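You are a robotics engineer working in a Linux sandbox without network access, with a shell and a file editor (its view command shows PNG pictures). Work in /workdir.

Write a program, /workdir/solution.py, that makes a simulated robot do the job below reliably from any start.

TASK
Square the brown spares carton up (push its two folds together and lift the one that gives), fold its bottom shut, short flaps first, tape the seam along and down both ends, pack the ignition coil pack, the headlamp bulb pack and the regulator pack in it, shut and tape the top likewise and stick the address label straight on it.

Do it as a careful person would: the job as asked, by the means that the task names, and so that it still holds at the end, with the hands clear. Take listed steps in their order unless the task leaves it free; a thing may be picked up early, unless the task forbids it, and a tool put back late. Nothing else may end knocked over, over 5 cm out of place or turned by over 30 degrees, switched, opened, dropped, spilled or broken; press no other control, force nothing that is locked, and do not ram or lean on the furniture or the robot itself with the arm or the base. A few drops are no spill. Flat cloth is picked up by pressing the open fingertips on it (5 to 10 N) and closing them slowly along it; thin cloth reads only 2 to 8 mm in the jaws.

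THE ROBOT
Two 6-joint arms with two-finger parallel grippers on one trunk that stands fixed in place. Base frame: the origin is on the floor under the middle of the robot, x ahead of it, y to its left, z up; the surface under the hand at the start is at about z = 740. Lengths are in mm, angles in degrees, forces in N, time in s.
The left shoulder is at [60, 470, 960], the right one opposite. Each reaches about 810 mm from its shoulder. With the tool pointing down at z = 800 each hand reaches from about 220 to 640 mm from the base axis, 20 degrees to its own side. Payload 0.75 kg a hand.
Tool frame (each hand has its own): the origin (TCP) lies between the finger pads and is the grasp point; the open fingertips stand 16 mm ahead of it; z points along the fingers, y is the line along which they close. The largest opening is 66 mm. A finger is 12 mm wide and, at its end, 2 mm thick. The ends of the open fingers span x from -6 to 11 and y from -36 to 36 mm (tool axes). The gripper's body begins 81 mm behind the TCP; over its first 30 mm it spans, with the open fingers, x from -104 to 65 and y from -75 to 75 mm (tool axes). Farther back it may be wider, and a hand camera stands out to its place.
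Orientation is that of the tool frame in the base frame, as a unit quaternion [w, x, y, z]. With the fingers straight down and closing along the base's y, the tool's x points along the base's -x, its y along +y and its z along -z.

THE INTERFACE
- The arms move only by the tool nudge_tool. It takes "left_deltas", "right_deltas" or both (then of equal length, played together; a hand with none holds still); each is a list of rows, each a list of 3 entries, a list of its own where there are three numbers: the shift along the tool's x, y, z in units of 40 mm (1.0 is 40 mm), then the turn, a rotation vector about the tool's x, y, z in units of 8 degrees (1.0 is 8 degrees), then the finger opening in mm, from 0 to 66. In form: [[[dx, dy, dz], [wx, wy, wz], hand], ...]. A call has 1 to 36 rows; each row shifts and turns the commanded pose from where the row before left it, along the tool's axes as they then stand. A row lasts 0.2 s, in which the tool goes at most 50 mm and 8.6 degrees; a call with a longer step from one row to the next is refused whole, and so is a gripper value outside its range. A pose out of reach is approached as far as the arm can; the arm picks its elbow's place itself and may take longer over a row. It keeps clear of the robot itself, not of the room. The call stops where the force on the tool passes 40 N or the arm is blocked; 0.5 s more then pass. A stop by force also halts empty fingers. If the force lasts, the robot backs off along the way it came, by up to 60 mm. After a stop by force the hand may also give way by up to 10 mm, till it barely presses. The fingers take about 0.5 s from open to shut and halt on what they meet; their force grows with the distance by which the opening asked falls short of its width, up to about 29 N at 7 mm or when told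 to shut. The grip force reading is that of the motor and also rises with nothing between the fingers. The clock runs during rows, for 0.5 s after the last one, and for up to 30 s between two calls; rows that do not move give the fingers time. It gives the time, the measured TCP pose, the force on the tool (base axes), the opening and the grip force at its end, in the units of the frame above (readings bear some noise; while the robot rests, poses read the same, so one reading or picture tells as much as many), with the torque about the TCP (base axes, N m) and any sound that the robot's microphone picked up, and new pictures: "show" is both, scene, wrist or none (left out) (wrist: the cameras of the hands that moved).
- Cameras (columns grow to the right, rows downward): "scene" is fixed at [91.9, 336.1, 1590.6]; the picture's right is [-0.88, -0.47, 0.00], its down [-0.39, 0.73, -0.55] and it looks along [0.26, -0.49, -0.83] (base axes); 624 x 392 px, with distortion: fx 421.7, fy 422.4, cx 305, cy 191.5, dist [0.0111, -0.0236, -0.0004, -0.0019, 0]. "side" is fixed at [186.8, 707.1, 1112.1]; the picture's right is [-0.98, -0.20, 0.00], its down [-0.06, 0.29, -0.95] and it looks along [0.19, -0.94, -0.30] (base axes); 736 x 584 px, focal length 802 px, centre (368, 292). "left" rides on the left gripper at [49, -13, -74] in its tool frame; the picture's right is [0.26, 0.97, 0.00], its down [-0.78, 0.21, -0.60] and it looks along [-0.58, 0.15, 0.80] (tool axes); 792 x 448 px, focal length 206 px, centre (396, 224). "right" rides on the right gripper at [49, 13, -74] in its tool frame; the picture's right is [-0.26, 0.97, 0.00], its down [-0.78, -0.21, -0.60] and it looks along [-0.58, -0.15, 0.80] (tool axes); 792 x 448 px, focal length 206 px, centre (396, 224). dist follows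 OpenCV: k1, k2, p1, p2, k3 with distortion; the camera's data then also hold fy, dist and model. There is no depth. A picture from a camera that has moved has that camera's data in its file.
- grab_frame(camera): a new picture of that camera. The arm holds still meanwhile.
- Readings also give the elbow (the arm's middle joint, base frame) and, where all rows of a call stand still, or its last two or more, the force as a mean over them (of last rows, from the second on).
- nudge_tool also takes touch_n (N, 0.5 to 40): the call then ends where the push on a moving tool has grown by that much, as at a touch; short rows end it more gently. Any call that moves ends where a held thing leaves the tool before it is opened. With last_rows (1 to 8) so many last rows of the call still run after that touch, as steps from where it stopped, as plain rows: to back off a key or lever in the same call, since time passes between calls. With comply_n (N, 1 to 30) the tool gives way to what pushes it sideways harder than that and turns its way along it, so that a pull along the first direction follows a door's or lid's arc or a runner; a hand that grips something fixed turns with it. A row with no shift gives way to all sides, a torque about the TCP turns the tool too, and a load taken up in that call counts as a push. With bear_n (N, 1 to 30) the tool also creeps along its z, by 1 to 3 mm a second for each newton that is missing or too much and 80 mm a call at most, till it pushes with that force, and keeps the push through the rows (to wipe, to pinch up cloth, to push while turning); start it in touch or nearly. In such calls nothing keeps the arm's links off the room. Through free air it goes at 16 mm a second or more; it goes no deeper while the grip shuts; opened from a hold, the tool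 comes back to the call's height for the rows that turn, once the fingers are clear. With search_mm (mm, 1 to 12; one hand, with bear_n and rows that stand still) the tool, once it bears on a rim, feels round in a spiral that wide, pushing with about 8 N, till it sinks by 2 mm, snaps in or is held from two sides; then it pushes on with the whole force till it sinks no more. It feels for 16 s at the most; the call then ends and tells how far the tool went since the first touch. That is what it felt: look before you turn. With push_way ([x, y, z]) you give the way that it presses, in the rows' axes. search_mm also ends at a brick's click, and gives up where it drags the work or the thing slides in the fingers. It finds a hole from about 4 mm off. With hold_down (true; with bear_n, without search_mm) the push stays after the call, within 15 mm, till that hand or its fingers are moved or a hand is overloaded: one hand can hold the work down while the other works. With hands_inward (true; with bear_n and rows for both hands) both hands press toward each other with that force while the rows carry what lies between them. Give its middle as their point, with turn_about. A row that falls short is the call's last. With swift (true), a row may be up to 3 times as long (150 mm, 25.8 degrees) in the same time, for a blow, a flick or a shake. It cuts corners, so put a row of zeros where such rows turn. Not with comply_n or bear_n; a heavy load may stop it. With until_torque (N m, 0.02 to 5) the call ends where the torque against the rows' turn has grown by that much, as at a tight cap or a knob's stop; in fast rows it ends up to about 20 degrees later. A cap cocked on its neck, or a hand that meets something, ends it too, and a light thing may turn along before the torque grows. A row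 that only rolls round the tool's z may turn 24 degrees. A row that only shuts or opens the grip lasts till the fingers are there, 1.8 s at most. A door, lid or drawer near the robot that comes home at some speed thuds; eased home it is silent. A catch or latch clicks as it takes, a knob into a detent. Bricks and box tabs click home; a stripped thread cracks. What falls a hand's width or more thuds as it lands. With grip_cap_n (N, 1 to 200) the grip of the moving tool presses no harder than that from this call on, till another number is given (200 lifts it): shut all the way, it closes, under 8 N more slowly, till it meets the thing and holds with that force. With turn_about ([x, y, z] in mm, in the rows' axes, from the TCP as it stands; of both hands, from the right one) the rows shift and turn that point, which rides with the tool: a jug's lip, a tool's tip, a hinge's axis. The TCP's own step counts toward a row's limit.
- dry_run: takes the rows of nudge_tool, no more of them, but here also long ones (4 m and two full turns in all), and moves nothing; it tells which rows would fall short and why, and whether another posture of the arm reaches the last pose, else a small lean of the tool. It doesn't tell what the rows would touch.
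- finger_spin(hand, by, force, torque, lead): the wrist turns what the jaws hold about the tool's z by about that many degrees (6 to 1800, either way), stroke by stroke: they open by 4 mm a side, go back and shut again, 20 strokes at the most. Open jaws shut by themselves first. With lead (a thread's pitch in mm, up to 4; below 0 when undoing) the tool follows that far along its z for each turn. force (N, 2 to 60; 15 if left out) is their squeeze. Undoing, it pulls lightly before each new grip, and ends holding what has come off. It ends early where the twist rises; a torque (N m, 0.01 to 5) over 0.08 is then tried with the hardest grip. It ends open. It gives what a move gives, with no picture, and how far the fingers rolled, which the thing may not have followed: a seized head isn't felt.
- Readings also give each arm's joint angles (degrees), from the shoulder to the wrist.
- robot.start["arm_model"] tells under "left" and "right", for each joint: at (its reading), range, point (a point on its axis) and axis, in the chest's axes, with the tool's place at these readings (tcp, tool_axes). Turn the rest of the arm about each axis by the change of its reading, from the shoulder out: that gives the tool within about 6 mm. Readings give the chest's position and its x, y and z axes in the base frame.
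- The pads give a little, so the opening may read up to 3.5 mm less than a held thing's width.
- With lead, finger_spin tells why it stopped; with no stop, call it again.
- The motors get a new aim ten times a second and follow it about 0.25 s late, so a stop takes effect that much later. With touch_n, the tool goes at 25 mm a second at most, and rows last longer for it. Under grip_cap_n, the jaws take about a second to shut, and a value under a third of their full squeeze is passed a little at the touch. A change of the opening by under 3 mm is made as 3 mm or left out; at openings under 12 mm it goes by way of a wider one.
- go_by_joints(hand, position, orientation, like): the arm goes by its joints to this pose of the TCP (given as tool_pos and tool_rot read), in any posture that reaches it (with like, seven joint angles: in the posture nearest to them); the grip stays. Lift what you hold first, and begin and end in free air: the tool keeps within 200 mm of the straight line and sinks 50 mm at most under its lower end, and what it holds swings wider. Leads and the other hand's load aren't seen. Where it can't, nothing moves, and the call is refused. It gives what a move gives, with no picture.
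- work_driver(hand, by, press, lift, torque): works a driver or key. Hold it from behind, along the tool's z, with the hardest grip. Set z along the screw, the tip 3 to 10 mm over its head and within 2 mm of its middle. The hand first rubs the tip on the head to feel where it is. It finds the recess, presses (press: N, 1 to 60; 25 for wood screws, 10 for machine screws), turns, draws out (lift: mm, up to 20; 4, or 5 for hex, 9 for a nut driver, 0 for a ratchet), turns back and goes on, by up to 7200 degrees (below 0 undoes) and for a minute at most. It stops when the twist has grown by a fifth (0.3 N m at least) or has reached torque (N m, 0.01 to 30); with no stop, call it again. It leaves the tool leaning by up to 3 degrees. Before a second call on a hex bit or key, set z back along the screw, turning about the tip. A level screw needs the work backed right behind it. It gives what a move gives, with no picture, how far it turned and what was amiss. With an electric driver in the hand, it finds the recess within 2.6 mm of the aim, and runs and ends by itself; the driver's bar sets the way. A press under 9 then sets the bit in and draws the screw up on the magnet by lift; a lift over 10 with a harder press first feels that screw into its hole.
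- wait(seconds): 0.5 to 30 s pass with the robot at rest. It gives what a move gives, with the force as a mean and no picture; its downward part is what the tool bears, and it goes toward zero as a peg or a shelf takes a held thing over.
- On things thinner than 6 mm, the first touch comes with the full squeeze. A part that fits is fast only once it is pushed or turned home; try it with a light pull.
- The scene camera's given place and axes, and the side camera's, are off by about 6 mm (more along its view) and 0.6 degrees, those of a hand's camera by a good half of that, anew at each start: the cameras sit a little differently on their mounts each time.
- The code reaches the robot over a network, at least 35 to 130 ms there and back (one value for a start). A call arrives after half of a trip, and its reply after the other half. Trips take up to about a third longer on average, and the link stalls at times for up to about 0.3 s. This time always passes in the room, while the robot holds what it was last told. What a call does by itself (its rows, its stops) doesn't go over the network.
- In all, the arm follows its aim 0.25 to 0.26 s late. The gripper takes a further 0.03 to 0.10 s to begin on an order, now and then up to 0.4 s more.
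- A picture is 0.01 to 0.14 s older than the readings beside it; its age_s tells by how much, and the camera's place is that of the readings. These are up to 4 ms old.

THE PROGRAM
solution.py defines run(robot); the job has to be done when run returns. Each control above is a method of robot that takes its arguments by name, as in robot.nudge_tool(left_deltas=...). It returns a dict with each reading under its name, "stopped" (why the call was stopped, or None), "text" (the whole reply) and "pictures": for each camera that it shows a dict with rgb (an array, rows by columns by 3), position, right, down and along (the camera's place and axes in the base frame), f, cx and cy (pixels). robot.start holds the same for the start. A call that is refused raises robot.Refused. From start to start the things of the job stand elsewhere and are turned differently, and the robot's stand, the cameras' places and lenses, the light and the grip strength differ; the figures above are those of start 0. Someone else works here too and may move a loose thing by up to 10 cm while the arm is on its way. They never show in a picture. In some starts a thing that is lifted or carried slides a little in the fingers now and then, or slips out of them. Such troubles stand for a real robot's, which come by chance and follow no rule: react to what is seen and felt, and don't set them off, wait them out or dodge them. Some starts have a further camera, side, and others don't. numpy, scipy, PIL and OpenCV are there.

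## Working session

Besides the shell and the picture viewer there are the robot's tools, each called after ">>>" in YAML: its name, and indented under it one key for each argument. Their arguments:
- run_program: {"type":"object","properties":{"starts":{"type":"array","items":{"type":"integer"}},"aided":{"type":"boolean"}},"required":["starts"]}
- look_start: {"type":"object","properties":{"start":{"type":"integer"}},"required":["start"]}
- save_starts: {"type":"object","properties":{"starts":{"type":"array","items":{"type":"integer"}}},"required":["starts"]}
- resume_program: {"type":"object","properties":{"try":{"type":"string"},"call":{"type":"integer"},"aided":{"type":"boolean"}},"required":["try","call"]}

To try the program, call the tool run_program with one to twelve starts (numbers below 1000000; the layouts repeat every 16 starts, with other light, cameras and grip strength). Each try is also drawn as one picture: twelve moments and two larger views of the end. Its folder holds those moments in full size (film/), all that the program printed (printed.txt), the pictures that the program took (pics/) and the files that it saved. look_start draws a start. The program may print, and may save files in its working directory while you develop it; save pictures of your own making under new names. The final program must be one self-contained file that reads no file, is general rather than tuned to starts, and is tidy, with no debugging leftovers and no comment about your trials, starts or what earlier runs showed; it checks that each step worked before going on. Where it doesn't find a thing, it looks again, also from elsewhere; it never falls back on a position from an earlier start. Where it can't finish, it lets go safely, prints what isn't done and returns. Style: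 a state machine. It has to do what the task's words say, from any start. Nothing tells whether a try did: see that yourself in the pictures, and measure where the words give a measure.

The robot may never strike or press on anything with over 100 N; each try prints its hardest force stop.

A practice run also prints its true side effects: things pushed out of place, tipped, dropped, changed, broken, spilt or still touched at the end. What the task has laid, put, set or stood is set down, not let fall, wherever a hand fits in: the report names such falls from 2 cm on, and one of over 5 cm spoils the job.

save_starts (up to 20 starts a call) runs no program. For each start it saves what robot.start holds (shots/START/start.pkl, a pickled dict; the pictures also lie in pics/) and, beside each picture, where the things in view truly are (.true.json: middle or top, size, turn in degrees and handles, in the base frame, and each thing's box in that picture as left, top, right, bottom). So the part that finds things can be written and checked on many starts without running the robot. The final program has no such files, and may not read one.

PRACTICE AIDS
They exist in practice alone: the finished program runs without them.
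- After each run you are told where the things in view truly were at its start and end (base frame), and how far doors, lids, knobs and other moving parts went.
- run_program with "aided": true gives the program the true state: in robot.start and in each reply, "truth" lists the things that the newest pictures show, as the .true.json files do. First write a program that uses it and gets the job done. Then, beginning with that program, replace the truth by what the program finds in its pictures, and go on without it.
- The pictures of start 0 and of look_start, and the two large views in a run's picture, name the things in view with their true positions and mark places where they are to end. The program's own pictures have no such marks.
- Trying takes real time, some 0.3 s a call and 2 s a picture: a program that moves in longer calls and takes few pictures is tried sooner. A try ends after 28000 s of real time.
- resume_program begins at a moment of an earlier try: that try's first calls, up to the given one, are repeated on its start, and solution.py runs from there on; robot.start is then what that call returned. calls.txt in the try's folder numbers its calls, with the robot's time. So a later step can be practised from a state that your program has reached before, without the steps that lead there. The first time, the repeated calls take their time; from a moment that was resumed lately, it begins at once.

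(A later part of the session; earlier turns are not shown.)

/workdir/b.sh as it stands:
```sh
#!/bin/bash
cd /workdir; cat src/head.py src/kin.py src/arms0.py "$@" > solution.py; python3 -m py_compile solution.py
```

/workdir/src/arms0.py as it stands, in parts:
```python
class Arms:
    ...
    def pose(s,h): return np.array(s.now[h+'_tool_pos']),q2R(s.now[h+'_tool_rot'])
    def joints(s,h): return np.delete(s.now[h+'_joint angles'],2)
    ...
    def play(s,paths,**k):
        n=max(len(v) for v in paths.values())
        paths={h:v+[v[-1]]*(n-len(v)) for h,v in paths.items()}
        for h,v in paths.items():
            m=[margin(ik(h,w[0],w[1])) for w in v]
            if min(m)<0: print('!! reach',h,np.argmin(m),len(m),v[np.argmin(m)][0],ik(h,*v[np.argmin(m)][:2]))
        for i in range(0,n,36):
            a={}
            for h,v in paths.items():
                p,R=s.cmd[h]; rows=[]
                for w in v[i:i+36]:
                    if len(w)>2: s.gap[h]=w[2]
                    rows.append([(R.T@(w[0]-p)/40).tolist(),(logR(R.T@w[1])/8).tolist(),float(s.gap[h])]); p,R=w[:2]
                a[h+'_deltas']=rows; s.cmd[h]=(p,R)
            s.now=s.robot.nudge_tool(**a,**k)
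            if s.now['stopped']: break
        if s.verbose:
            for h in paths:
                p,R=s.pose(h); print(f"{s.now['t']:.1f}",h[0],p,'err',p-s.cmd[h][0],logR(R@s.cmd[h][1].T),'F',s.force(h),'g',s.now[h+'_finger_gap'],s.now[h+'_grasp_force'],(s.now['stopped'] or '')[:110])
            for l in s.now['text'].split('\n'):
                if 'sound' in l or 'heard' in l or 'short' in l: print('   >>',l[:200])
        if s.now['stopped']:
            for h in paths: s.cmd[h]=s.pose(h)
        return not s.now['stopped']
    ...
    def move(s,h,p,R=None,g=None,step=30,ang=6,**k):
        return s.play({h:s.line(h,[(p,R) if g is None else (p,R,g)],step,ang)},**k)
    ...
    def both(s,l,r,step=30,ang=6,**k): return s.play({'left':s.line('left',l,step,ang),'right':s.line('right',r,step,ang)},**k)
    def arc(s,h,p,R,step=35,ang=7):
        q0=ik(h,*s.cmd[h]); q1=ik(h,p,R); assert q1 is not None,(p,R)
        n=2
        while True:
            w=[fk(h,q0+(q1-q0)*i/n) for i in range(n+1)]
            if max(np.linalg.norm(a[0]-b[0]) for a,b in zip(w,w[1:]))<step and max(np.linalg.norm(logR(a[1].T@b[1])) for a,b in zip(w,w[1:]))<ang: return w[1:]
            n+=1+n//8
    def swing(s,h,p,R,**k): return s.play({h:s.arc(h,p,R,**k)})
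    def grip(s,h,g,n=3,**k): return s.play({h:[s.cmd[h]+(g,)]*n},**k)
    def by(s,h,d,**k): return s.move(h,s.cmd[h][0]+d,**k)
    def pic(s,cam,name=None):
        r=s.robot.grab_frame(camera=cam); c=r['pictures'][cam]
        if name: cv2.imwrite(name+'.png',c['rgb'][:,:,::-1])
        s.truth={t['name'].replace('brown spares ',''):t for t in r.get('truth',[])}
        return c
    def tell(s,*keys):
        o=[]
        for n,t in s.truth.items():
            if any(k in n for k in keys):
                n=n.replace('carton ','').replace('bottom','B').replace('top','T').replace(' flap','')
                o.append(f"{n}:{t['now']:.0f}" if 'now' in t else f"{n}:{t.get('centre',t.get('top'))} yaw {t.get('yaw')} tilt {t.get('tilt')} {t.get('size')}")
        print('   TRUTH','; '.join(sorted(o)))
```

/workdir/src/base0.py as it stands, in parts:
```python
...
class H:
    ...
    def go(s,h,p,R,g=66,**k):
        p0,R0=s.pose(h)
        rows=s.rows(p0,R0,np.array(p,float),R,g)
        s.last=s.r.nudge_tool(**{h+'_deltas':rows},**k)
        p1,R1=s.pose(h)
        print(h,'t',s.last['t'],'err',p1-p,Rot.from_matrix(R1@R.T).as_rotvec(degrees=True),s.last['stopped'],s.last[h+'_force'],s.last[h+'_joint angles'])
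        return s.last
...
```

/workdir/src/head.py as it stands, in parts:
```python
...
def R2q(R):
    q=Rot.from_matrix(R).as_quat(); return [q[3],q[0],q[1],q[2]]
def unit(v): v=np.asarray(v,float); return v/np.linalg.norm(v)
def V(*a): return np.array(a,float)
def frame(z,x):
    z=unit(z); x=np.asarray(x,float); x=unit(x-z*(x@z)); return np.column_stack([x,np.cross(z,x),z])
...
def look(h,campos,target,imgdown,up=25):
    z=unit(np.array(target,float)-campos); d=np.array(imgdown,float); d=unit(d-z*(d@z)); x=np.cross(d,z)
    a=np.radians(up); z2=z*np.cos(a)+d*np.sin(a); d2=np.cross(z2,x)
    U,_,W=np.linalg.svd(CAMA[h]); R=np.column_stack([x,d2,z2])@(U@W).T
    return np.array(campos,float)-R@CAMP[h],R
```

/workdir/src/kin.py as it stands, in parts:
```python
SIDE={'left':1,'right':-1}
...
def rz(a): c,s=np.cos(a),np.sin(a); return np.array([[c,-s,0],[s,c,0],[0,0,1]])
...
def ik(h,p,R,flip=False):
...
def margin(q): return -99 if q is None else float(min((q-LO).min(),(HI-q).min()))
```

View /workdir/v/m.png

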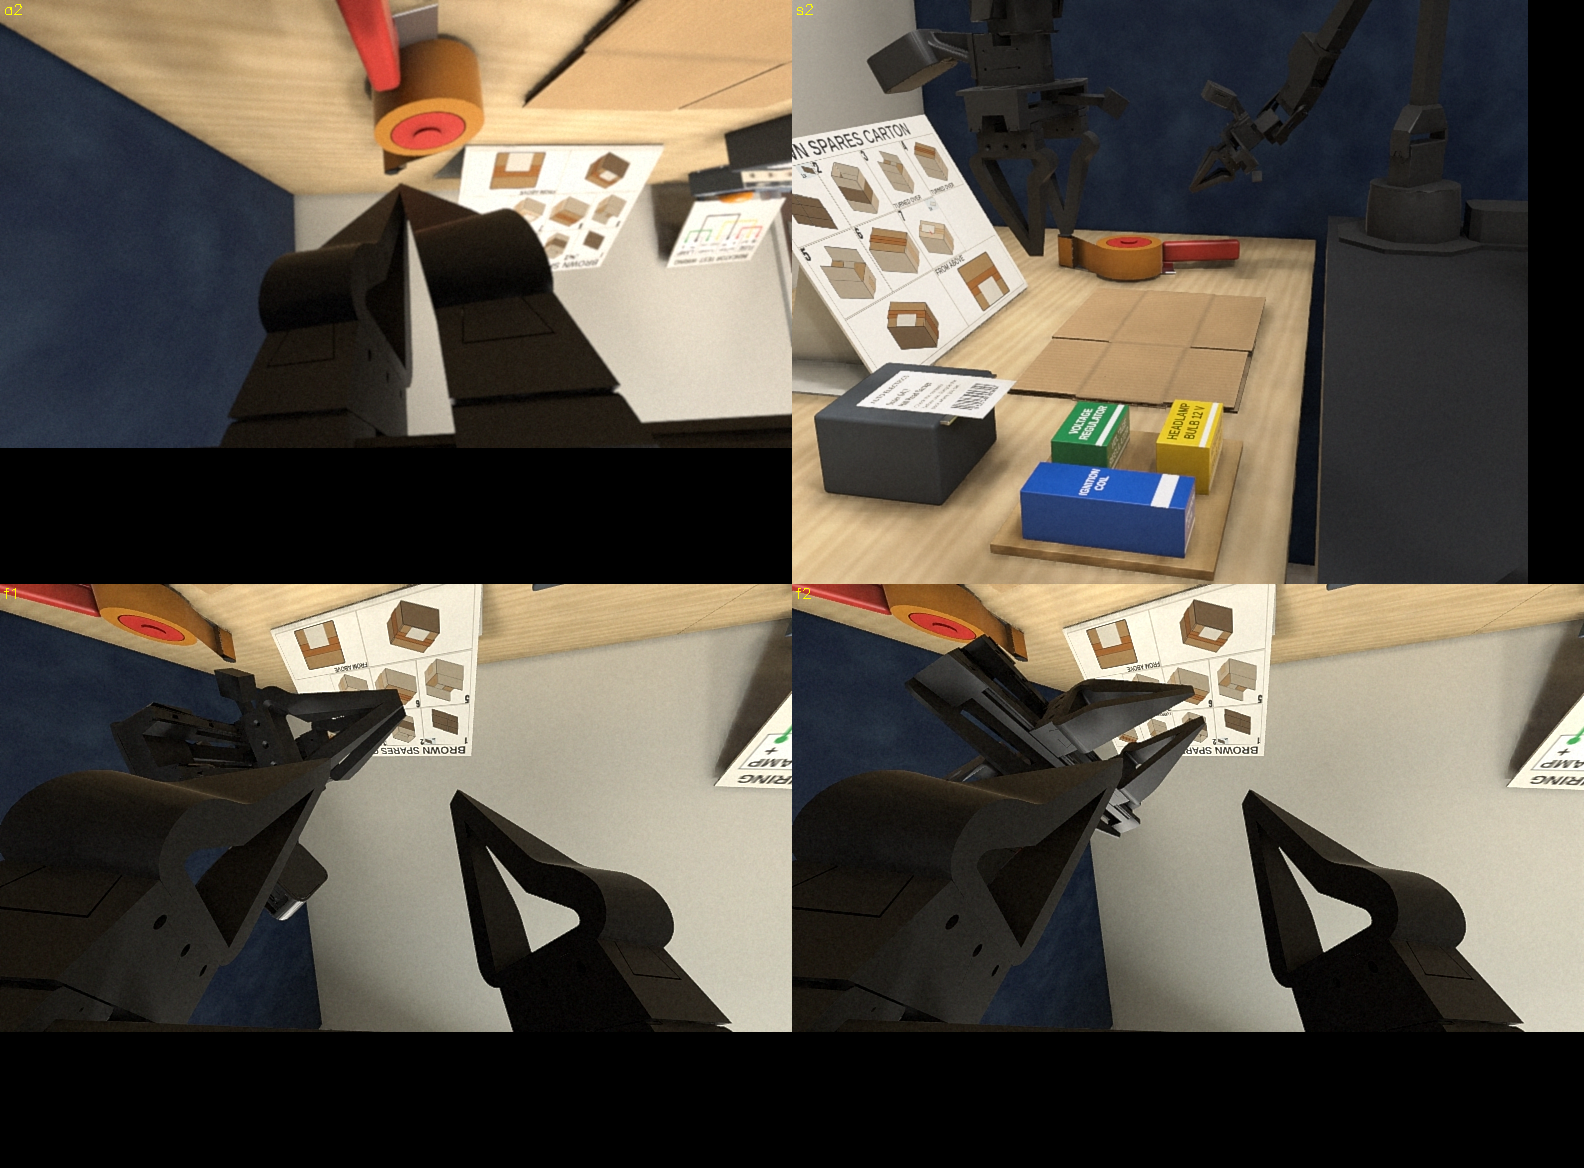

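```bash
cd /workdir/runs/006_start0; python3 - <<'E'
import cv2,numpy as np
g=lambda i:(255*(i/255.)**0.55).astype(np.uint8)
a=cv2.imread('a3.png'); s=cv2.resize(cv2.imread('s3.png')[80:304,220:616],None,fx=2,fy=2,interpolation=cv2.INTER_CUBIC)
f1=cv2.resize(cv2.imread('f1.png')[60:209,160:424],None,fx=3,fy=3,interpolation=cv2.INTER_CUBIC)
f2=cv2.resize(cv2.imread('f2.png')[60:209,160:424],None,fx=3,fy=3,interpolation=cv2.INTER_CUBIC)
cv2.imwrite('../../v/m.png',g(np.vstack([np.hstack([a,s]),np.hstack([f1,f2])])))
E
```

```text
(no output)
```

View /workdir/v/m.png

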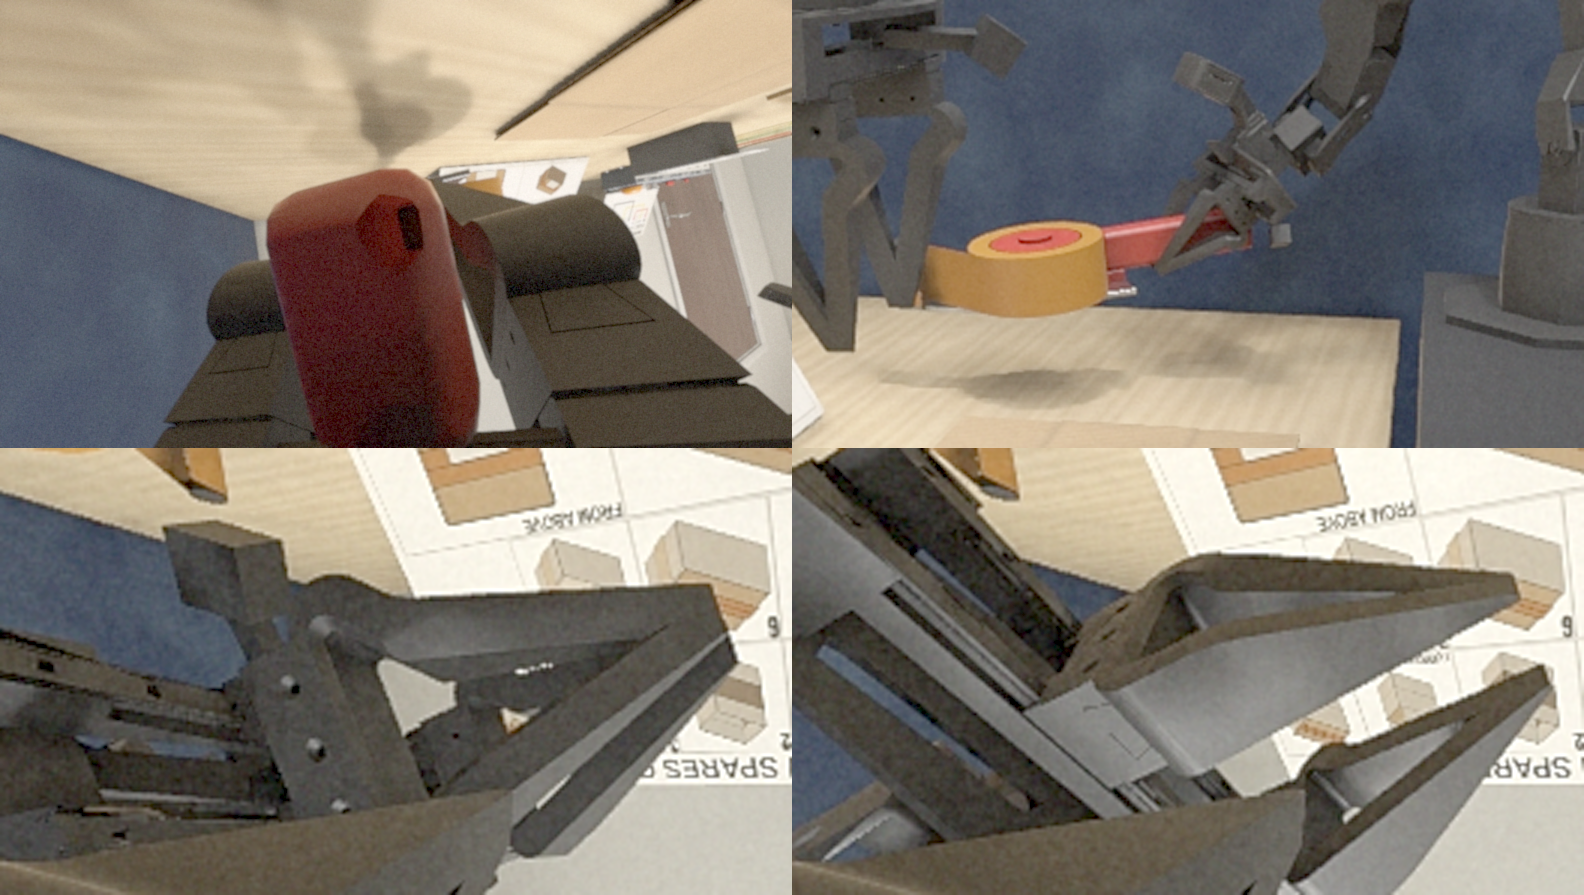

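```bash
cd /workdir
python3 - <<'E'
import re
s=open('src/kin.py').read()
s+='''def ikn(h,p,R,near):
    a,b=ik(h,p,R),ik(h,p,R,True)
    if a is None: return None
    return min((a,b),key=lambda q:np.abs(q-near).sum())
'''
open('src/kin.py','w').write(s)
s=open('src/arms0.py').read()
s=s.replace("""            m=[margin(ik(h,w[0],w[1])) for w in v]
            if min(m)<0: print('!! reach',h,np.argmin(m),len(m),v[np.argmin(m)][0],ik(h,*v[np.argmin(m)][:2]))""",
"""            q=s.joints(h)
            for j,w in enumerate(v):
                q=ikn(h,w[0],w[1],q)
                if margin(q)<0: print('!! reach',h,j,len(v),w[0],q); break""")
s=s.replace("q0=ik(h,*s.cmd[h]); q1=ik(h,p,R); assert","q0=ikn(h,*s.cmd[h],s.joints(h)); q1=ikn(h,p,R,q0) if flip is None else ik(h,p,R,flip); assert").replace("def arc(s,h,p,R,step=35,ang=7)","def arc(s,h,p,R,step=35,ang=7,flip=None)")
s=s.replace("    def grip(s","""    def go(s,h,p,R,flip=False):
        q=ik(h,p,R,flip); s.now=s.robot.go_by_joints(hand=h,position=list(map(float,p)),orientation=list(map(float,R2q(R))),like=np.insert(q,2,0).tolist()); s.cmd[h]=(np.array(p,float),R)
        if s.verbose: print(f"{s.now['t']:.1f} go",h[0],s.pose(h)[0]-p,s.joints(h),q,s.now['stopped'])
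    def grip(s""")
open('src/arms0.py','w').write(s)
E
cat > exp/gun.py <<'E'
PHI=np.radians(55)
TG=frame(V(np.sin(PHI),0,-np.cos(PHI)),V(-1,0,0))   # tool axes in gun frame
def gunpose(roller,travel,lean):
    t=unit(travel); l=np.radians(lean)
    a=-(Z*np.cos(l)+t*np.sin(l)); b=-t*np.cos(l)+Z*np.sin(l); G=np.column_stack([a,b,np.cross(a,b)])
    return np.array(roller,float)+G@V(-221,38,-6),G@TG
def pickgun(A,hp,yaw):
    h='right'; G=rz(np.radians(yaw)); P=V(hp[0],hp[1],763)+G[:,0]*10; R=G@TG
    A.go(h,P+[0,0,110],R,True); A.move(h,P+[0,0,40],g=50); A.move(h,P,step=8)
    A.move(h,A.cmd[h][0]+P-A.pose(h)[0])
    A.grip(h,0,5); A.by(h,[0,0,150],step=10)
E
cat > exp/e1.py <<'E'
def run(robot):
    A=Arms(robot); h='right'
    pickgun(A,(328,-583),6); A.pic('right'); A.tell('gun')
    tr=V(-0.5,-0.87,0); S=V(440,-230,752+12)
    p,R=gunpose(S+[0,0,60],tr,25); print(ik(h,p,R),ik(h,p,R,True))
    A.swing(h,p,R,step=20,ang=4)
    p,R=look('left',V(470,-10,900),V(400,-280,780),Z,up=15); A.swing('left',p,R)
    A.pic('scene'); A.tell('gun'); A.pic('left','l0'); A.pic('side','s0')
    A.by(h,[0,0,-90],step=5,touch_n=5); A.by(h,[0,0,-3]); A.pic('left','l1'); A.pic('side','s1'); A.tell('gun')
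    A.by(h,tr*100,step=5); A.pic('left','l2'); A.pic('side','s2'); A.tell('gun','carton')
    p,R=A.cmd[h]; ro=p-R@TG.T@V(-221,38,-6)
    A.move(h,*gunpose(ro+[0,0,30],tr,25),step=5); A.pic('left','l3'); A.pic('side','s3'); A.tell('gun')
E
./b.sh exp/gun.py exp/e1.py
```

```text
(no output)
```

>>> run_program:
  starts: [0]
  aided: true

```text
start 0: the program ran to its end; ended at 39 s after 23 calls; force stops 1, the hardest at 40 N; side effects: pk gun is still touched; picture: runs/007_start0/film.png
truly, at the start (base frame, mm): brown spares carton middle [387.0, -150.0, 742.0], turned -90.0 degrees; ignition coil pack middle [332.0, 198.0, 770.0], turned -90.0 degrees; brown spares carton inside top [342.0, -150.0, 818.0], turned -90.0 degrees; headlamp bulb pack middle [287.0, 90.0, 771.0], turned -90.0 degrees; regulator pack middle [377.0, 90.0, 767.0], turned -90.0 degrees; address label middle [506.0, 120.0, 815.0], turned -90.0 degrees; small goods board middle [332.0, 130.0, 744.0], turned -90.0 degrees; label feeder middle [532.0, 120.0, 777.0], turned -90.0 degrees; brown spares carton left bottom flap middle [302.0, -115.0, 748.0], turned to 0.0 degrees (shut 90.0, open 0.0); brown spares carton front bottom flap middle [298.0, -150.0, 742.0], turned to 0.0 degrees (shut 90.0, open 0.0); brown spares carton left wall middle [387.0, -115.0, 748.0], turned to 2.0 degrees (shut 90.0, open 0.0); brown spares carton left top flap middle [472.0, -115.0, 748.0], turned to 0.0 degrees (shut 90.0, open 0.0); brown spares carton back bottom flap middle [298.0, -300.0, 751.0], turned to 0.0 degrees (shut 90.0, open 0.0); brown spares carton back wall middle [387.0, -300.0, 751.0], turned to 178.0 degrees (shut 90.0, open 0.0); brown spares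 carton front top flap middle [476.0, -150.0, 742.0], turned to 0.0 degrees (shut 90.0, open 0.0); brown spares carton back top flap middle [476.0, -300.0, 751.0], turned to 0.0 degrees (shut 90.0, open 0.0)
truly, at the end (base frame, mm): brown spares carton middle [344.0, -120.0, 742.0], turned -76.0 degrees; ignition coil pack middle [332.0, 198.0, 770.0], turned -90.0 degrees; brown spares carton inside top [300.0, -131.0, 818.0], turned -76.0 degrees; headlamp bulb pack middle [287.0, 90.0, 771.0], turned -90.0 degrees; regulator pack middle [377.0, 90.0, 767.0], turned -90.0 degrees; address label middle [506.0, 120.0, 815.0], turned -90.0 degrees; red tape gun middle [347.0, -329.0, 934.0], turned 84.0 degrees; brown spares carton left top flap middle [418.0, -66.0, 748.0], turned to 0.0 degrees (shut 90.0, open 0.0); brown spares carton front top flap middle [430.0, -99.0, 742.0], turned to 0.0 degrees (shut 90.0, open 0.0); brown spares carton left wall middle [335.0, -86.0, 748.0], turned to 2.0 degrees (shut 90.0, open 0.0); brown spares carton back top flap middle [466.0, -244.0, 751.0], turned to 0.1 degrees (shut 90.0, open 0.0); brown spares carton back wall middle [379.0, -266.0, 751.0], turned to 178.0 degrees (shut 90.0, open 0.0); brown spares carton left bottom flap middle [253.0, -106.0, 748.0], turned to 0.0 degrees (shut 90.0, open 0.0); label feeder middle [532.0, 120.0, 777.0], turned -90.0 degrees; brown spares carton front bottom flap middle [257.0, -141.0, 742.0], turned to 0.0 degrees (shut 90.0, open 0.0); brown spares carton back bottom flap middle [293.0, -287.0, 751.0], turned to 0.0 degrees (shut 90.0, open 0.0)
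truly, parts that move: brown spares carton left bottom flap turns from 90 (shut) to 0 (open) degrees: 0 at the start, 0 to 0 on the way, 0 at the end; brown spares carton front bottom flap turns from 90 (shut) to 0 (open) degrees: 0 at the start, 0 to 0 on the way, 0 at the end; brown spares carton left wall turns from 90 (shut) to 0 (open) degrees: 2 at the start, 2 to 2 on the way, 2 at the end; brown spares carton left top flap turns from 90 (shut) to 0 (open) degrees: 0 at the start, 0 to 0 on the way, 0 at the end; brown spares carton back bottom flap turns from 90 (shut) to 0 (open) degrees: 0 at the start, 0 to 0 on the way, 0 at the end; brown spares carton back wall turns from 90 (shut) to 0 (open) degrees: 178 at the start, 178 to 178 on the way, 178 at the end; brown spares carton front top flap turns from 90 (shut) to 0 (open) degrees: 0 at the start, 0 to 0 on the way, 0 at the end; brown spares carton back top flap turns from 90 (shut) to 0 (open) degrees: 0 at the start, 0 to 0.1 on the way, 0.1 at the end
3.5 go r [-0.5  1.7 -4.6] [-47.9  -0.7 157.6 -72.9 -43.7  28.1] [-48.3  -1.7 157.7 -73.  -44.1  28.3] None
4.7 r [ 335.1 -578.4  800.2] err [-2.8  3.6 -2.8] [0.5 0.8 0.4] F [-0.8  2.8  7.1] g 50.0 0.0 
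6.3 r [ 346.6 -588.5  788.4] err [ 8.7 -6.5 25.4] [-2.3 -3.5  0.3] F [ 0.3 -1.2 -8.1] g 50.0 0.0 stopped in row 5 (right hand): the force on the tool passed its limit at 40 N (the readings are from after the
7.0 r [ 341.6 -581.6  769.1] err [3.7 0.4 6.1] [-0.4 -0.7  0.4] F [0.6 0.8 7.4] g 50.0 0.1 
8.8 r [ 341.4 -583.9  769.4] err [ 3.5 -1.9  6.4] [-0.3 -1.2 -0. ] F [-2.8 -1.7  9.1] g 21.8 29.1 
12.3 r [ 331.9 -575.2  908.2] err [-6.   6.8 -4.8] [0.3 0.5 0.8] F [  0.4   0.2 -12.8] g 21.6 29.3 
   TRUTH red tape gun:[393.0, -522.0, 883.0] yaw 13.0 tilt 13 [307.0, 125.0, 58.0]
[10.3 12.1 87.9 39.6 94.7 30.3] [  10.3   12.1   87.9 -140.4  -94.7 -149.7]
23.4 r [ 400.  -278.7 1033.2] err [-5.4 -0.6 -7.2] [-2.2  0.5 -0.3] F [-10.7  -2.2  -7. ] g 21.6 29.0 
!! reach left 18 19 [448.  -95.4 883.5] [ 45.4  70.5  15.3  39.6  71.8 -79.2]
27.7 l [452.1 -92.  883.9] err [4.1 3.4 0.4] [ 0.3 -0.3  0.7] F [-6.8  6.9  2.6] g 66.0 0.2 
   TRUTH red tape gun:[405.0, -237.0, 961.0] yaw 78.0 tilt 94 [307.0, 125.0, 58.0]
31.1 r [ 400.7 -278.3  986.1] err [-4.7 -0.2 35.7] [-1.5 -0.5  0.6] F [-5.3 -0.9 -2.5] g 21.6 28.9 stopped in row 13 (right hand): the force on the tool changed by as much as was asked; the commanded pose now 
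31.9 r [ 401.2 -278.1  986. ] err [0.5 0.2 2.9] [ 0.  -0.2 -0.2] F [4.2 0.4 3.7] g 21.6 29.3 
   TRUTH red tape gun:[404.0, -236.0, 915.0] yaw 78.0 tilt 94 [307.0, 125.0, 58.0]
36.8 r [ 351.7 -363.3  982.1] err [ 1.  2. -1.] [ 0.5  0.4 -0.4] F [ 9.6  1.6 -1.1] g 21.6 29.0 
   TRUTH back B:0; back T:0; back wall:178; carton:[344.0, -120.0, 746.0] yaw -76.0 tilt 2 [220.0, 101.0, 4.0]; front T:0; inside:[301.0, -133.0, 822.0] yaw -76.0 tilt None [208.0, 138.0]; left B:0; left T:0; left wall:2; red tape gun:[353.0, -322.0, 912.0] yaw 80.0 tilt 94 [307.0, 125.0, 58.0]; right T:0; right wall:2
38.8 r [ 347.4 -370.8 1003.9] err [-4.6 -0.4 -8.3] [-0.4  1.7  0.1] F [ 2.1  0.7 -9.5] g 21.6 28.8 
   TRUTH red tape gun:[347.0, -329.0, 934.0] yaw 84.0 tilt 96 [307.0, 125.0, 58.0]
```

```bash
cd /workdir; cat > crop.py <<'E'
import sys,cv2,numpy as np,glob
# crop.py ncol scale x0 y0 x1 y1 files(in the last run)... -> v/m.png ; name:r rotates 180
d=sorted(glob.glob('/workdir/runs/*'))[-1]
nc,s=int(sys.argv[1]),float(sys.argv[2]); x0,y0,x1,y1=map(int,sys.argv[3:7]); ims=[]
for n in sys.argv[7:]:
    f=n.split(':')[0]; i=cv2.imread(f if f.endswith('png') else d+'/'+f+'.png')
    if i is None: continue
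    i=i[y0:y1,x0:x1]
    if n.endswith(':r'): i=i[::-1,::-1]
    i=cv2.resize(i,None,fx=s,fy=s,interpolation=cv2.INTER_AREA if s<1 else cv2.INTER_CUBIC); cv2.putText(i,f[-22:],(3,14),0,0.5,(0,255,255),1); ims.append(i)
h=max(i.shape[0] for i in ims); w=max(i.shape[1] for i in ims)
M=np.zeros(((len(ims)+nc-1)//nc*h,nc*w,3),np.uint8)
for k,i in enumerate(ims): M[k//nc*h:k//nc*h+i.shape[0],k%nc*w:k%nc*w+i.shape[1]]=i
cv2.imwrite('/workdir/v/m.png',M)
E
python3 crop.py 4 1 200 0 560 400 s0 s1 s2 s3 l0:r l1:r l2:r l3:r
```

```text
(no output)
```

View /workdir/v/m.png

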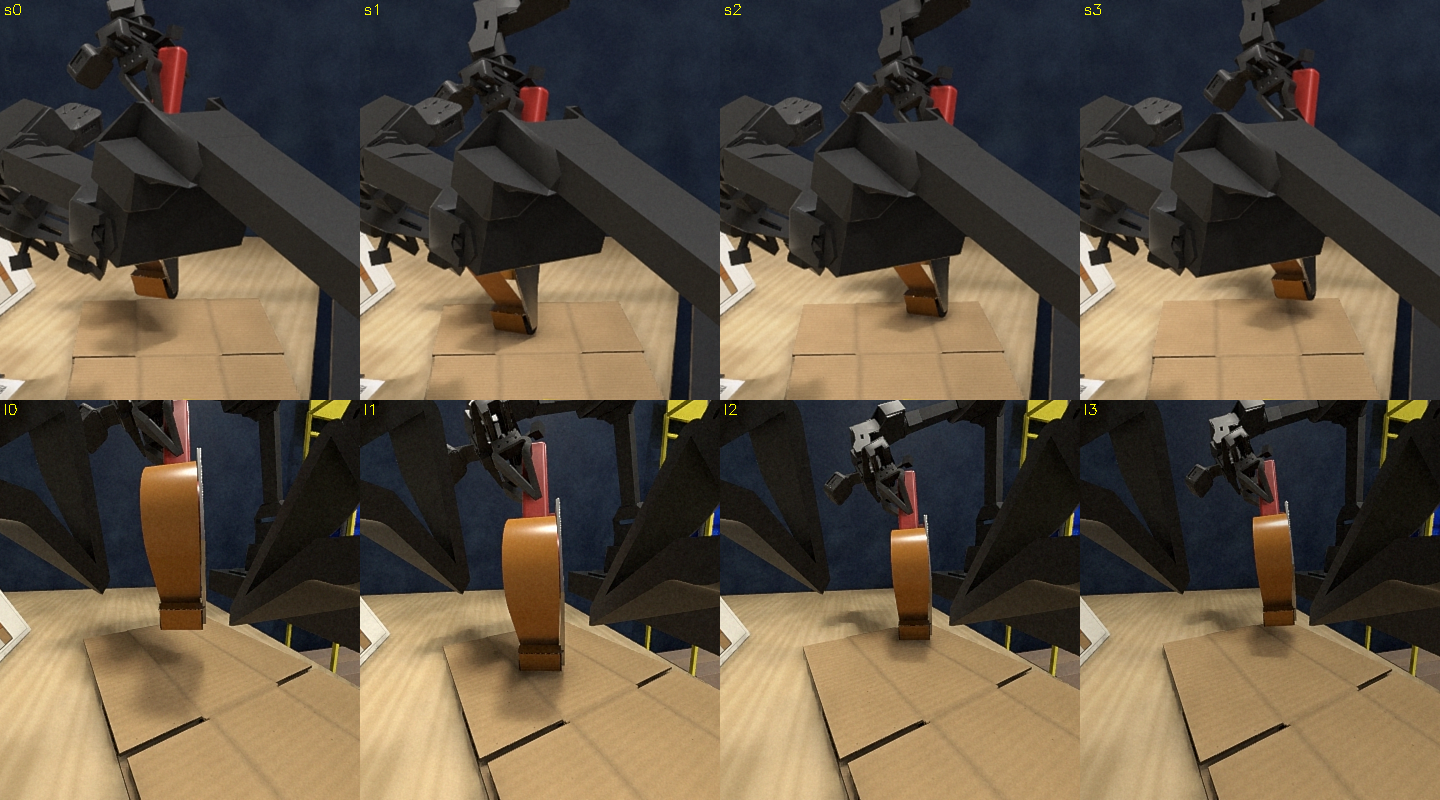

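```bash
cd /workdir; tr '\n' ';' < runs/007_start0/calls.txt; cat > exp/e1.py <<'E'
def run(robot):
    A=Arms(robot); h='right'; print(A.gap,A.now['t'])
    tr=V(-0.5,-0.87,0)
    R=A.cmd[h][1]; pw=(R.T@-Z).tolist()
    A.grip(h,0,8,bear_n=12,push_way=pw); print(A.now['text'][-300:]); A.cmd[h]=A.pose(h)
    A.by(h,tr*70,step=5,bear_n=12,push_way=pw); A.cmd[h]=A.pose(h); A.pic('left','l2'); A.pic('scene','s2'); A.tell('gun','carton')
    A.by(h,[0,0,40],step=5); A.pic('left','l3'); A.tell('gun','carton')
E
./b.sh exp/gun.py exp/e1.py
```

```text
1 3.5 s go_by_joints;2 4.7 s nudge_tool;3 6.3 s nudge_tool;4 7.0 s nudge_tool;5 8.8 s nudge_tool;6 12.3 s nudge_tool;7 12.4 s grab_frame;8 20.2 s nudge_tool;9 23.4 s nudge_tool;10 27.7 s nudge_tool;11 27.8 s grab_frame;12 27.9 s grab_frame;13 28.0 s grab_frame;14 31.1 s nudge_tool;15 31.9 s nudge_tool;16 31.9 s grab_frame;17 32.0 s grab_frame;18 36.8 s nudge_tool;19 36.9 s grab_frame;20 37.0 s grab_frame;21 38.8 s nudge_tool;22 38.8 s grab_frame;23 38.9 s grab_frame;
```

>>> resume_program:
  try: "007_start0"
  call: 15
  aided: true

```text
start 0: the program ran to its end; ended at 40 s after 6 calls; force stops 1, the hardest at 40 N; side effects: pk gun is still touched; picture: runs/008_start0/film.png
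truly, at the start (base frame, mm): brown spares carton middle [387.0, -150.0, 742.0], turned -90.0 degrees; ignition coil pack middle [332.0, 198.0, 770.0], turned -90.0 degrees; brown spares carton inside top [342.0, -150.0, 818.0], turned -90.0 degrees; headlamp bulb pack middle [287.0, 90.0, 771.0], turned -90.0 degrees; regulator pack middle [377.0, 90.0, 767.0], turned -90.0 degrees; address label middle [506.0, 120.0, 815.0], turned -90.0 degrees; small goods board middle [332.0, 130.0, 744.0], turned -90.0 degrees; label feeder middle [532.0, 120.0, 777.0], turned -90.0 degrees; brown spares carton left bottom flap middle [302.0, -115.0, 748.0], turned to 0.0 degrees (shut 90.0, open 0.0); brown spares carton front bottom flap middle [298.0, -150.0, 742.0], turned to 0.0 degrees (shut 90.0, open 0.0); brown spares carton left wall middle [387.0, -115.0, 748.0], turned to 2.0 degrees (shut 90.0, open 0.0); brown spares carton left top flap middle [472.0, -115.0, 748.0], turned to 0.0 degrees (shut 90.0, open 0.0); brown spares carton back bottom flap middle [298.0, -300.0, 751.0], turned to 0.0 degrees (shut 90.0, open 0.0); brown spares carton back wall middle [387.0, -300.0, 751.0], turned to 178.0 degrees (shut 90.0, open 0.0); brown spares carton front top flap middle [476.0, -150.0, 742.0], turned to 0.0 degrees (shut 90.0, open 0.0); brown spares carton back top flap middle [476.0, -300.0, 751.0], turned to 0.0 degrees (shut 90.0, open 0.0)
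truly, at the end (base frame, mm): brown spares carton middle [344.0, -120.0, 742.0], turned -76.0 degrees; ignition coil pack middle [332.0, 198.0, 770.0], turned -90.0 degrees; brown spares carton inside top [300.0, -131.0, 818.0], turned -76.0 degrees; headlamp bulb pack middle [287.0, 90.0, 771.0], turned -90.0 degrees; regulator pack middle [377.0, 90.0, 767.0], turned -90.0 degrees; address label middle [506.0, 120.0, 815.0], turned -90.0 degrees; red tape gun middle [371.0, -298.0, 926.0], turned 70.0 degrees; brown spares carton left top flap middle [418.0, -66.0, 748.0], turned to 0.0 degrees (shut 90.0, open 0.0); brown spares carton front top flap middle [430.0, -99.0, 742.0], turned to 0.0 degrees (shut 90.0, open 0.0); brown spares carton left wall middle [335.0, -86.0, 748.0], turned to 2.0 degrees (shut 90.0, open 0.0); brown spares carton back top flap middle [466.0, -244.0, 751.0], turned to 0.1 degrees (shut 90.0, open 0.0); brown spares carton back wall middle [379.0, -266.0, 751.0], turned to 178.0 degrees (shut 90.0, open 0.0); brown spares carton left bottom flap middle [253.0, -106.0, 748.0], turned to 0.0 degrees (shut 90.0, open 0.0); brown spares carton back bottom flap middle [293.0, -287.0, 751.0], turned to 0.0 degrees (shut 90.0, open 0.0); label feeder middle [532.0, 120.0, 777.0], turned -90.0 degrees; brown spares carton front bottom flap middle [257.0, -141.0, 742.0], turned to 0.0 degrees (shut 90.0, open 0.0)
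truly, parts that move: brown spares carton left bottom flap turns from 90 (shut) to 0 (open) degrees: 0 at the start, 0 to 0 on the way, 0 at the end; brown spares carton front bottom flap turns from 90 (shut) to 0 (open) degrees: 0 at the start, 0 to 0 on the way, 0 at the end; brown spares carton left wall turns from 90 (shut) to 0 (open) degrees: 2 at the start, 2 to 2 on the way, 2 at the end; brown spares carton left top flap turns from 90 (shut) to 0 (open) degrees: 0 at the start, 0 to 0 on the way, 0 at the end; brown spares carton back bottom flap turns from 90 (shut) to 0 (open) degrees: 0 at the start, 0 to 0 on the way, 0 at the end; brown spares carton back wall turns from 90 (shut) to 0 (open) degrees: 178 at the start, 178 to 178 on the way, 178 at the end; brown spares carton front top flap turns from 90 (shut) to 0 (open) degrees: 0 at the start, 0 to 0 on the way, 0 at the end; brown spares carton back top flap turns from 90 (shut) to 0 (open) degrees: 0 at the start, 0 to 0.1 on the way, 0.1 at the end
{'left': 66, 'right': 0} 31.9
34.0 r [ 402.7 -276.5  985.3] err [ 1.5  1.6 -0.6] [ 1.  -0.4 -0.5] F [ 4.  -0.3 11.8] g 21.6 28.8 
_joint angles: [10.9, 13.9, 0.0, 95.8, 39.0, 86.1, 24.1]
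right_elbow: [188.0, -445.9, 1237.0]
right joints allow a turn about the tool's z of: [150.0, -190.0]
chest position: [0.1, 0.0, 960.0]
chest axes: [[1.0, 0.0, 0.0002], [0.0, 1.0, 0.0], [-0.0002, 0.0, 1.0]]
stops so far: 1, the hardest at 40 N
37.6 r [ 371.3 -331.2  973.3] err [  3.6   6.2 -12. ] [ 1.2 -0.5  0.2] F [8.  3.4 8.6] g 22.8 28.8 
   TRUTH back B:0; back T:0; back wall:178; carton:[344.0, -120.0, 746.0] yaw -76.0 tilt 2 [220.0, 101.0, 4.0]; front B:0; front T:0; inside:[301.0, -133.0, 822.0] yaw -76.0 tilt None [208.0, 138.0]; left B:0; left T:0; left wall:2; red tape gun:[379.0, -284.0, 911.0] yaw 70.0 tilt 92 [307.0, 125.0, 58.0]
39.9 r [ 365.5 -337.9  995. ] err [ -5.8  -6.7 -18.3] [-2.3  2.8  0.1] F [  1.6   0.1 -10.1] g 21.6 29.2 
   TRUTH back B:0; back T:0; back wall:178; carton:[344.0, -120.0, 742.0] yaw -76.0 tilt 0 [220.0, 101.0, 4.0]; front B:0; front T:0; inside:[300.0, -131.0, 818.0] yaw -76.0 tilt None [208.0, 138.0]; left B:0; left T:0; left wall:2; red tape gun:[371.0, -298.0, 926.0] yaw 70.0 tilt 91 [307.0, 125.0, 58.0]
```

```bash
cd /workdir; python3 crop.py 3 1.4 200 0 560 400 l2:r l3:r s2
```

```text
(no output)
```

View /workdir/v/m.png

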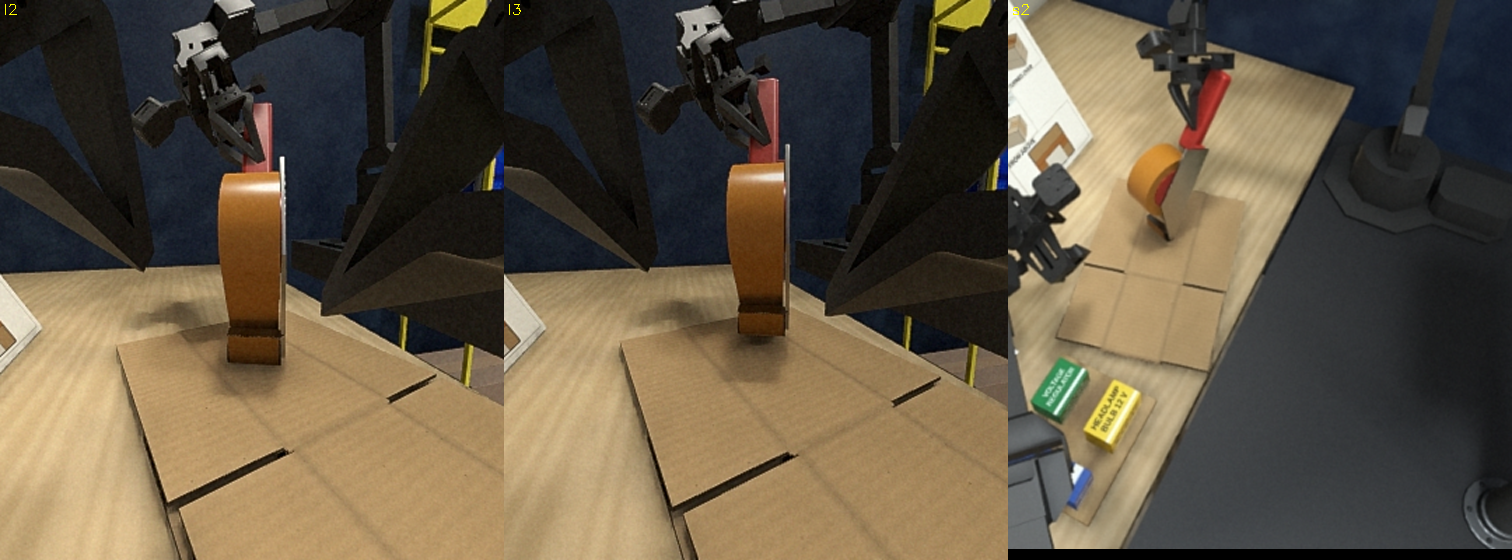

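```bash
cd /workdir
cat > exp/sq.py <<'E'
def tilted(d,th,roll):
    """tool pointing along horizontal d, th deg from vertical; roll 0: camera on top (facing d), 180: camera below"""
    t=np.radians(th); z=unit(d)*np.sin(t)-Z*np.cos(t); return frame(z,unit(d)*np.cos(t)+Z*np.sin(t))@rz(np.radians(roll))
def tip(p,R): return np.array(p,float)-R[:,2]*16,R
def square(A,c,yaw,over=100):
    u=V(np.cos(np.radians(yaw)),np.sin(np.radians(yaw)),0); c=V(c[0],c[1],740)
    Lf=c-u*110; Hn=c+u*110; Rf=c+u*260
    RL=tilted(u,50,180); RR=tilted(-u,45,-90)
    for h,R,p in (('left',RL,Lf),('right',RR,Rf)): print(ik(h,*tip(p,R)),ik(h,*tip(p,R),True))
    A.play({'left':A.arc('left',*tip(Lf-u*15+Z*90,RL),flip=False),'right':[w+(0,) for w in A.arc('right',*tip(Rf+u*20+Z*90,RR),flip=False)]})
    A.both([tip(Lf-u*15+Z*25,RL)],[tip(Rf+u*20+Z*25,RR)])
    for h in SIDE:
        A.by(h,-Z*40,step=4,touch_n=4)
    A.pic('side','s0'); A.pic('right','r0');A.pic('left','l0')
    A.by('left',u*12,step=4); A.by('right',-u*45,step=4,touch_n=8)
    A.pic('side','s1'); A.pic('right','r1');A.pic('left','l1'); A.tell('wall','carton')
    p0=A.cmd['right'][0]
    def at(th): t=np.radians(th); return (p0+146*(u*(np.cos(t)-1)+Z*np.sin(t))-u*min(th/5,3),RR)
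    for a,b in ((0,30),(30,60),(60,over)):
        A.play({'right':[at(t) for t in np.linspace(a,b,11)[1:]]}); A.pic('side',f's{b}'); A.tell('wall','carton')
E
cat > exp/e1.py <<'E'
def run(robot):
    A=Arms(robot)
    square(A,(387,-150),-90)
    A.by('right',V(0,-60,0),step=10);A.by('right',V(0,-100,50)); A.pic('side','s5'); A.tell('wall','carton')
    robot.wait(seconds=10); A.pic('side','s6'); A.tell('wall','carton')
E
./b.sh exp/sq.py exp/e1.py
```

```text
(no output)
```

>>> run_program:
  starts: [0]
  aided: true

```text
start 0: the program ran to its end; ended at 36 s after 23 calls; force stops 1, the hardest at 50 N; side effects: none; picture: runs/009_start0/film.png
truly, at the start (base frame, mm): brown spares carton middle [387.0, -150.0, 742.0], turned -90.0 degrees; ignition coil pack middle [332.0, 198.0, 770.0], turned -90.0 degrees; brown spares carton inside top [342.0, -150.0, 818.0], turned -90.0 degrees; headlamp bulb pack middle [287.0, 90.0, 771.0], turned -90.0 degrees; regulator pack middle [377.0, 90.0, 767.0], turned -90.0 degrees; address label middle [506.0, 120.0, 815.0], turned -90.0 degrees; small goods board middle [332.0, 130.0, 744.0], turned -90.0 degrees; label feeder middle [532.0, 120.0, 777.0], turned -90.0 degrees; brown spares carton left bottom flap middle [302.0, -115.0, 748.0], turned to 0.0 degrees (shut 90.0, open 0.0); brown spares carton front bottom flap middle [298.0, -150.0, 742.0], turned to 0.0 degrees (shut 90.0, open 0.0); brown spares carton left wall middle [387.0, -115.0, 748.0], turned to 2.0 degrees (shut 90.0, open 0.0); brown spares carton left top flap middle [472.0, -115.0, 748.0], turned to 0.0 degrees (shut 90.0, open 0.0); brown spares carton back bottom flap middle [298.0, -300.0, 751.0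], turned to 0.0 degrees (shut 90.0, open 0.0); brown spares carton back wall middle [387.0, -300.0, 751.0], turned to 178.0 degrees (shut 90.0, open 0.0); brown spares carton front top flap middle [476.0, -150.0, 742.0], turned to 0.0 degrees (shut 90.0, open 0.0); brown spares carton back top flap middle [476.0, -300.0, 751.0], turned to 0.0 degrees (shut 90.0, open 0.0)
truly, at the end (base frame, mm): brown spares carton middle [387.0, -150.0, 742.0], turned -90.0 degrees; ignition coil pack middle [332.0, 198.0, 770.0], turned -90.0 degrees; brown spares carton inside top [342.0, -150.0, 818.0], turned -90.0 degrees; headlamp bulb pack middle [287.0, 90.0, 771.0], turned -90.0 degrees; regulator pack middle [377.0, 90.0, 767.0], turned -90.0 degrees; address label middle [506.0, 120.0, 815.0], turned -90.0 degrees; brown spares carton left wall middle [387.0, -115.0, 748.0], turned to 2.0 degrees (shut 90.0, open 0.0); brown spares carton left top flap middle [472.0, -115.0, 748.0], turned to 0.0 degrees (shut 90.0, open 0.0); brown spares carton left bottom flap middle [302.0, -115.0, 748.0], turned to 0.0 degrees (shut 90.0, open 0.0); brown spares carton front top flap middle [476.0, -150.0, 742.0], turned to 0.0 degrees (shut 90.0, open 0.0); small goods board middle [332.0, 130.0, 744.0], turned -90.0 degrees; brown spares carton front bottom flap middle [298.0, -150.0, 742.0], turned to 0.0 degrees (shut 90.0, open 0.0); label feeder middle [532.0, 120.0, 777.0], turned -90.0 degrees; brown spares carton back wall middle [387.0, -300.0, 751.0], turned to 178.0 degrees (shut 90.0, open 0.0); brown spares carton right bottom flap middle [302.0, -335.0, 744.0], turned to -0.0 degrees (shut 90.0, open 0.0); brown spares carton back bottom flap middle [298.0, -300.0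, 751.0], turned to 0.0 degrees (shut 90.0, open 0.0)
truly, parts that move: brown spares carton left bottom flap turns from 90 (shut) to 0 (open) degrees: 0 at the start, 0 to 0 on the way, 0 at the end; brown spares carton front bottom flap turns from 90 (shut) to 0 (open) degrees: 0 at the start, 0 to 0 on the way, 0 at the end; brown spares carton left wall turns from 90 (shut) to 0 (open) degrees: 2 at the start, 2 to 2 on the way, 2 at the end; brown spares carton left top flap turns from 90 (shut) to 0 (open) degrees: 0 at the start, 0 to 0 on the way, 0 at the end; brown spares carton back bottom flap turns from 90 (shut) to 0 (open) degrees: 0 at the start, 0 to 0 on the way, 0 at the end; brown spares carton back wall turns from 90 (shut) to 0 (open) degrees: 178 at the start, 178 to 178 on the way, 178 at the end; brown spares carton front top flap turns from 90 (shut) to 0 (open) degrees: 0 at the start, 0 to 0 on the way, 0 at the end; brown spares carton back top flap turns from 90 (shut) to 0 (open) degrees: 0 at the start, 0 to 0 on the way, 0 at the end
.1] [-0.3 -0.   0.1] F [-1.5  1.  -0.1] g 66.0 0.1 stopped in row 4 (left hand): the force on the tool changed by as much as was asked; the commanded pose now li
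9.6 r [ 394.7 -437.9  796.1] err [ 0.2 -0.2 39.7] [-0.3  0.  -0. ] F [-1.6  0.6 -0.6] g 0.0 0.0 stopped in row 3 (right hand): the force on the tool changed by as much as was asked; the commanded pose now l
11.1 l [392.  -20.3 784.3] err [0.9 2.2 3.8] [-0.3 -0.1  0. ] F [-7.2  9.   3.8] g 66.0 0.0 
14.0 r [ 395.4 -395.4  793.9] err [ 0.7 -2.5 -2.2] [-0.   0.1  0.3] F [ 5.3 -3.  -4.6] g 0.0 0.0 
   TRUTH back B:0; back T:0; back wall:178; carton:[387.0, -150.0, 742.0] yaw -90.0 tilt 0 [220.0, 101.0, 4.0]; front T:0; inside:[342.0, -150.0, 818.0] yaw -90.0 tilt None [208.0, 138.0]; left B:0; left T:0; left wall:2; right B:-0; right wall:2
16.9 r [ 391.6 -373.1  862.8] err [-3.1 -2.8 -6.3] [ 0.   0.7 -0.1] F [ 0.2 -0.9 -6.5] g 0.0 0.0 
   TRUTH back B:0; back T:0; back wall:178; carton:[387.0, -150.0, 742.0] yaw -90.0 tilt 0 [220.0, 101.0, 4.0]; front T:0; inside:[342.0, -150.0, 818.0] yaw -90.0 tilt None [208.0, 138.0]; left B:0; left T:0; left wall:2; right B:-0; right wall:2
19.5 r [ 389.4 -321.4  915.1] err [-5.3 -4.5 -7.4] [-0.2  0.9  0.1] F [ 0.7 -2.6 -5.1] g 0.0 0.1 
   TRUTH back B:0; back wall:178; carton:[387.0, -150.0, 742.0] yaw -90.0 tilt 0 [220.0, 101.0, 4.0]; front B:0; front T:0; inside:[342.0, -150.0, 818.0] yaw -90.0 tilt None [208.0, 138.0]; left B:0; left T:0; left wall:2; right B:-0; right wall:2
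22.2 r [ 390.9 -222.3  937. ] err [-3.8 -3.8 -2.9] [-0.6 -0.1  0.3] F [-6.7 -3.7  0.9] g 0.0 0.0 
   TRUTH back B:0; back T:0; back wall:178; carton:[387.0, -150.0, 742.0] yaw -90.0 tilt 0 [220.0, 101.0, 4.0]; front B:0; front T:0; inside:[342.0, -150.0, 818.0] yaw -90.0 tilt None [208.0, 138.0]; left B:0; left T:0; left wall:2
24.2 r [ 393.7 -277.7  934.6] err [-1.   0.8 -5.3] [-0.3  0.6  0. ] F [ 9.6  2.5 -3.2] g 0.0 0.1 
25.6 r [ 393.2 -378.5  980.5] err [-1.5  0.  -9.4] [ 0.2  1.3 -0.1] F [-0.9  0.7 -5.1] g 0.0 0.0 
   TRUTH back wall:178; carton:[387.0, -150.0, 742.0] yaw -90.0 tilt 0 [220.0, 101.0, 4.0]; front B:0; front T:0; inside:[342.0, -150.0, 818.0] yaw -90.0 tilt None [208.0, 138.0]; left B:0; left T:0; left wall:2; right B:-0; right wall:2
   TRUTH back wall:178; carton:[387.0, -150.0, 742.0] yaw -90.0 tilt 0 [220.0, 101.0, 4.0]; front B:0; front T:0; inside:[342.0, -150.0, 818.0] yaw -90.0 tilt None [208.0, 138.0]; left B:0; left T:0; left wall:2; right B:-0; right wall:2
```

```bash
cd /workdir; python3 crop.py 4 1 170 80 570 450 s1 s30 s60 s100 s5 s6 r1 l1
```

```text
(no output)
```

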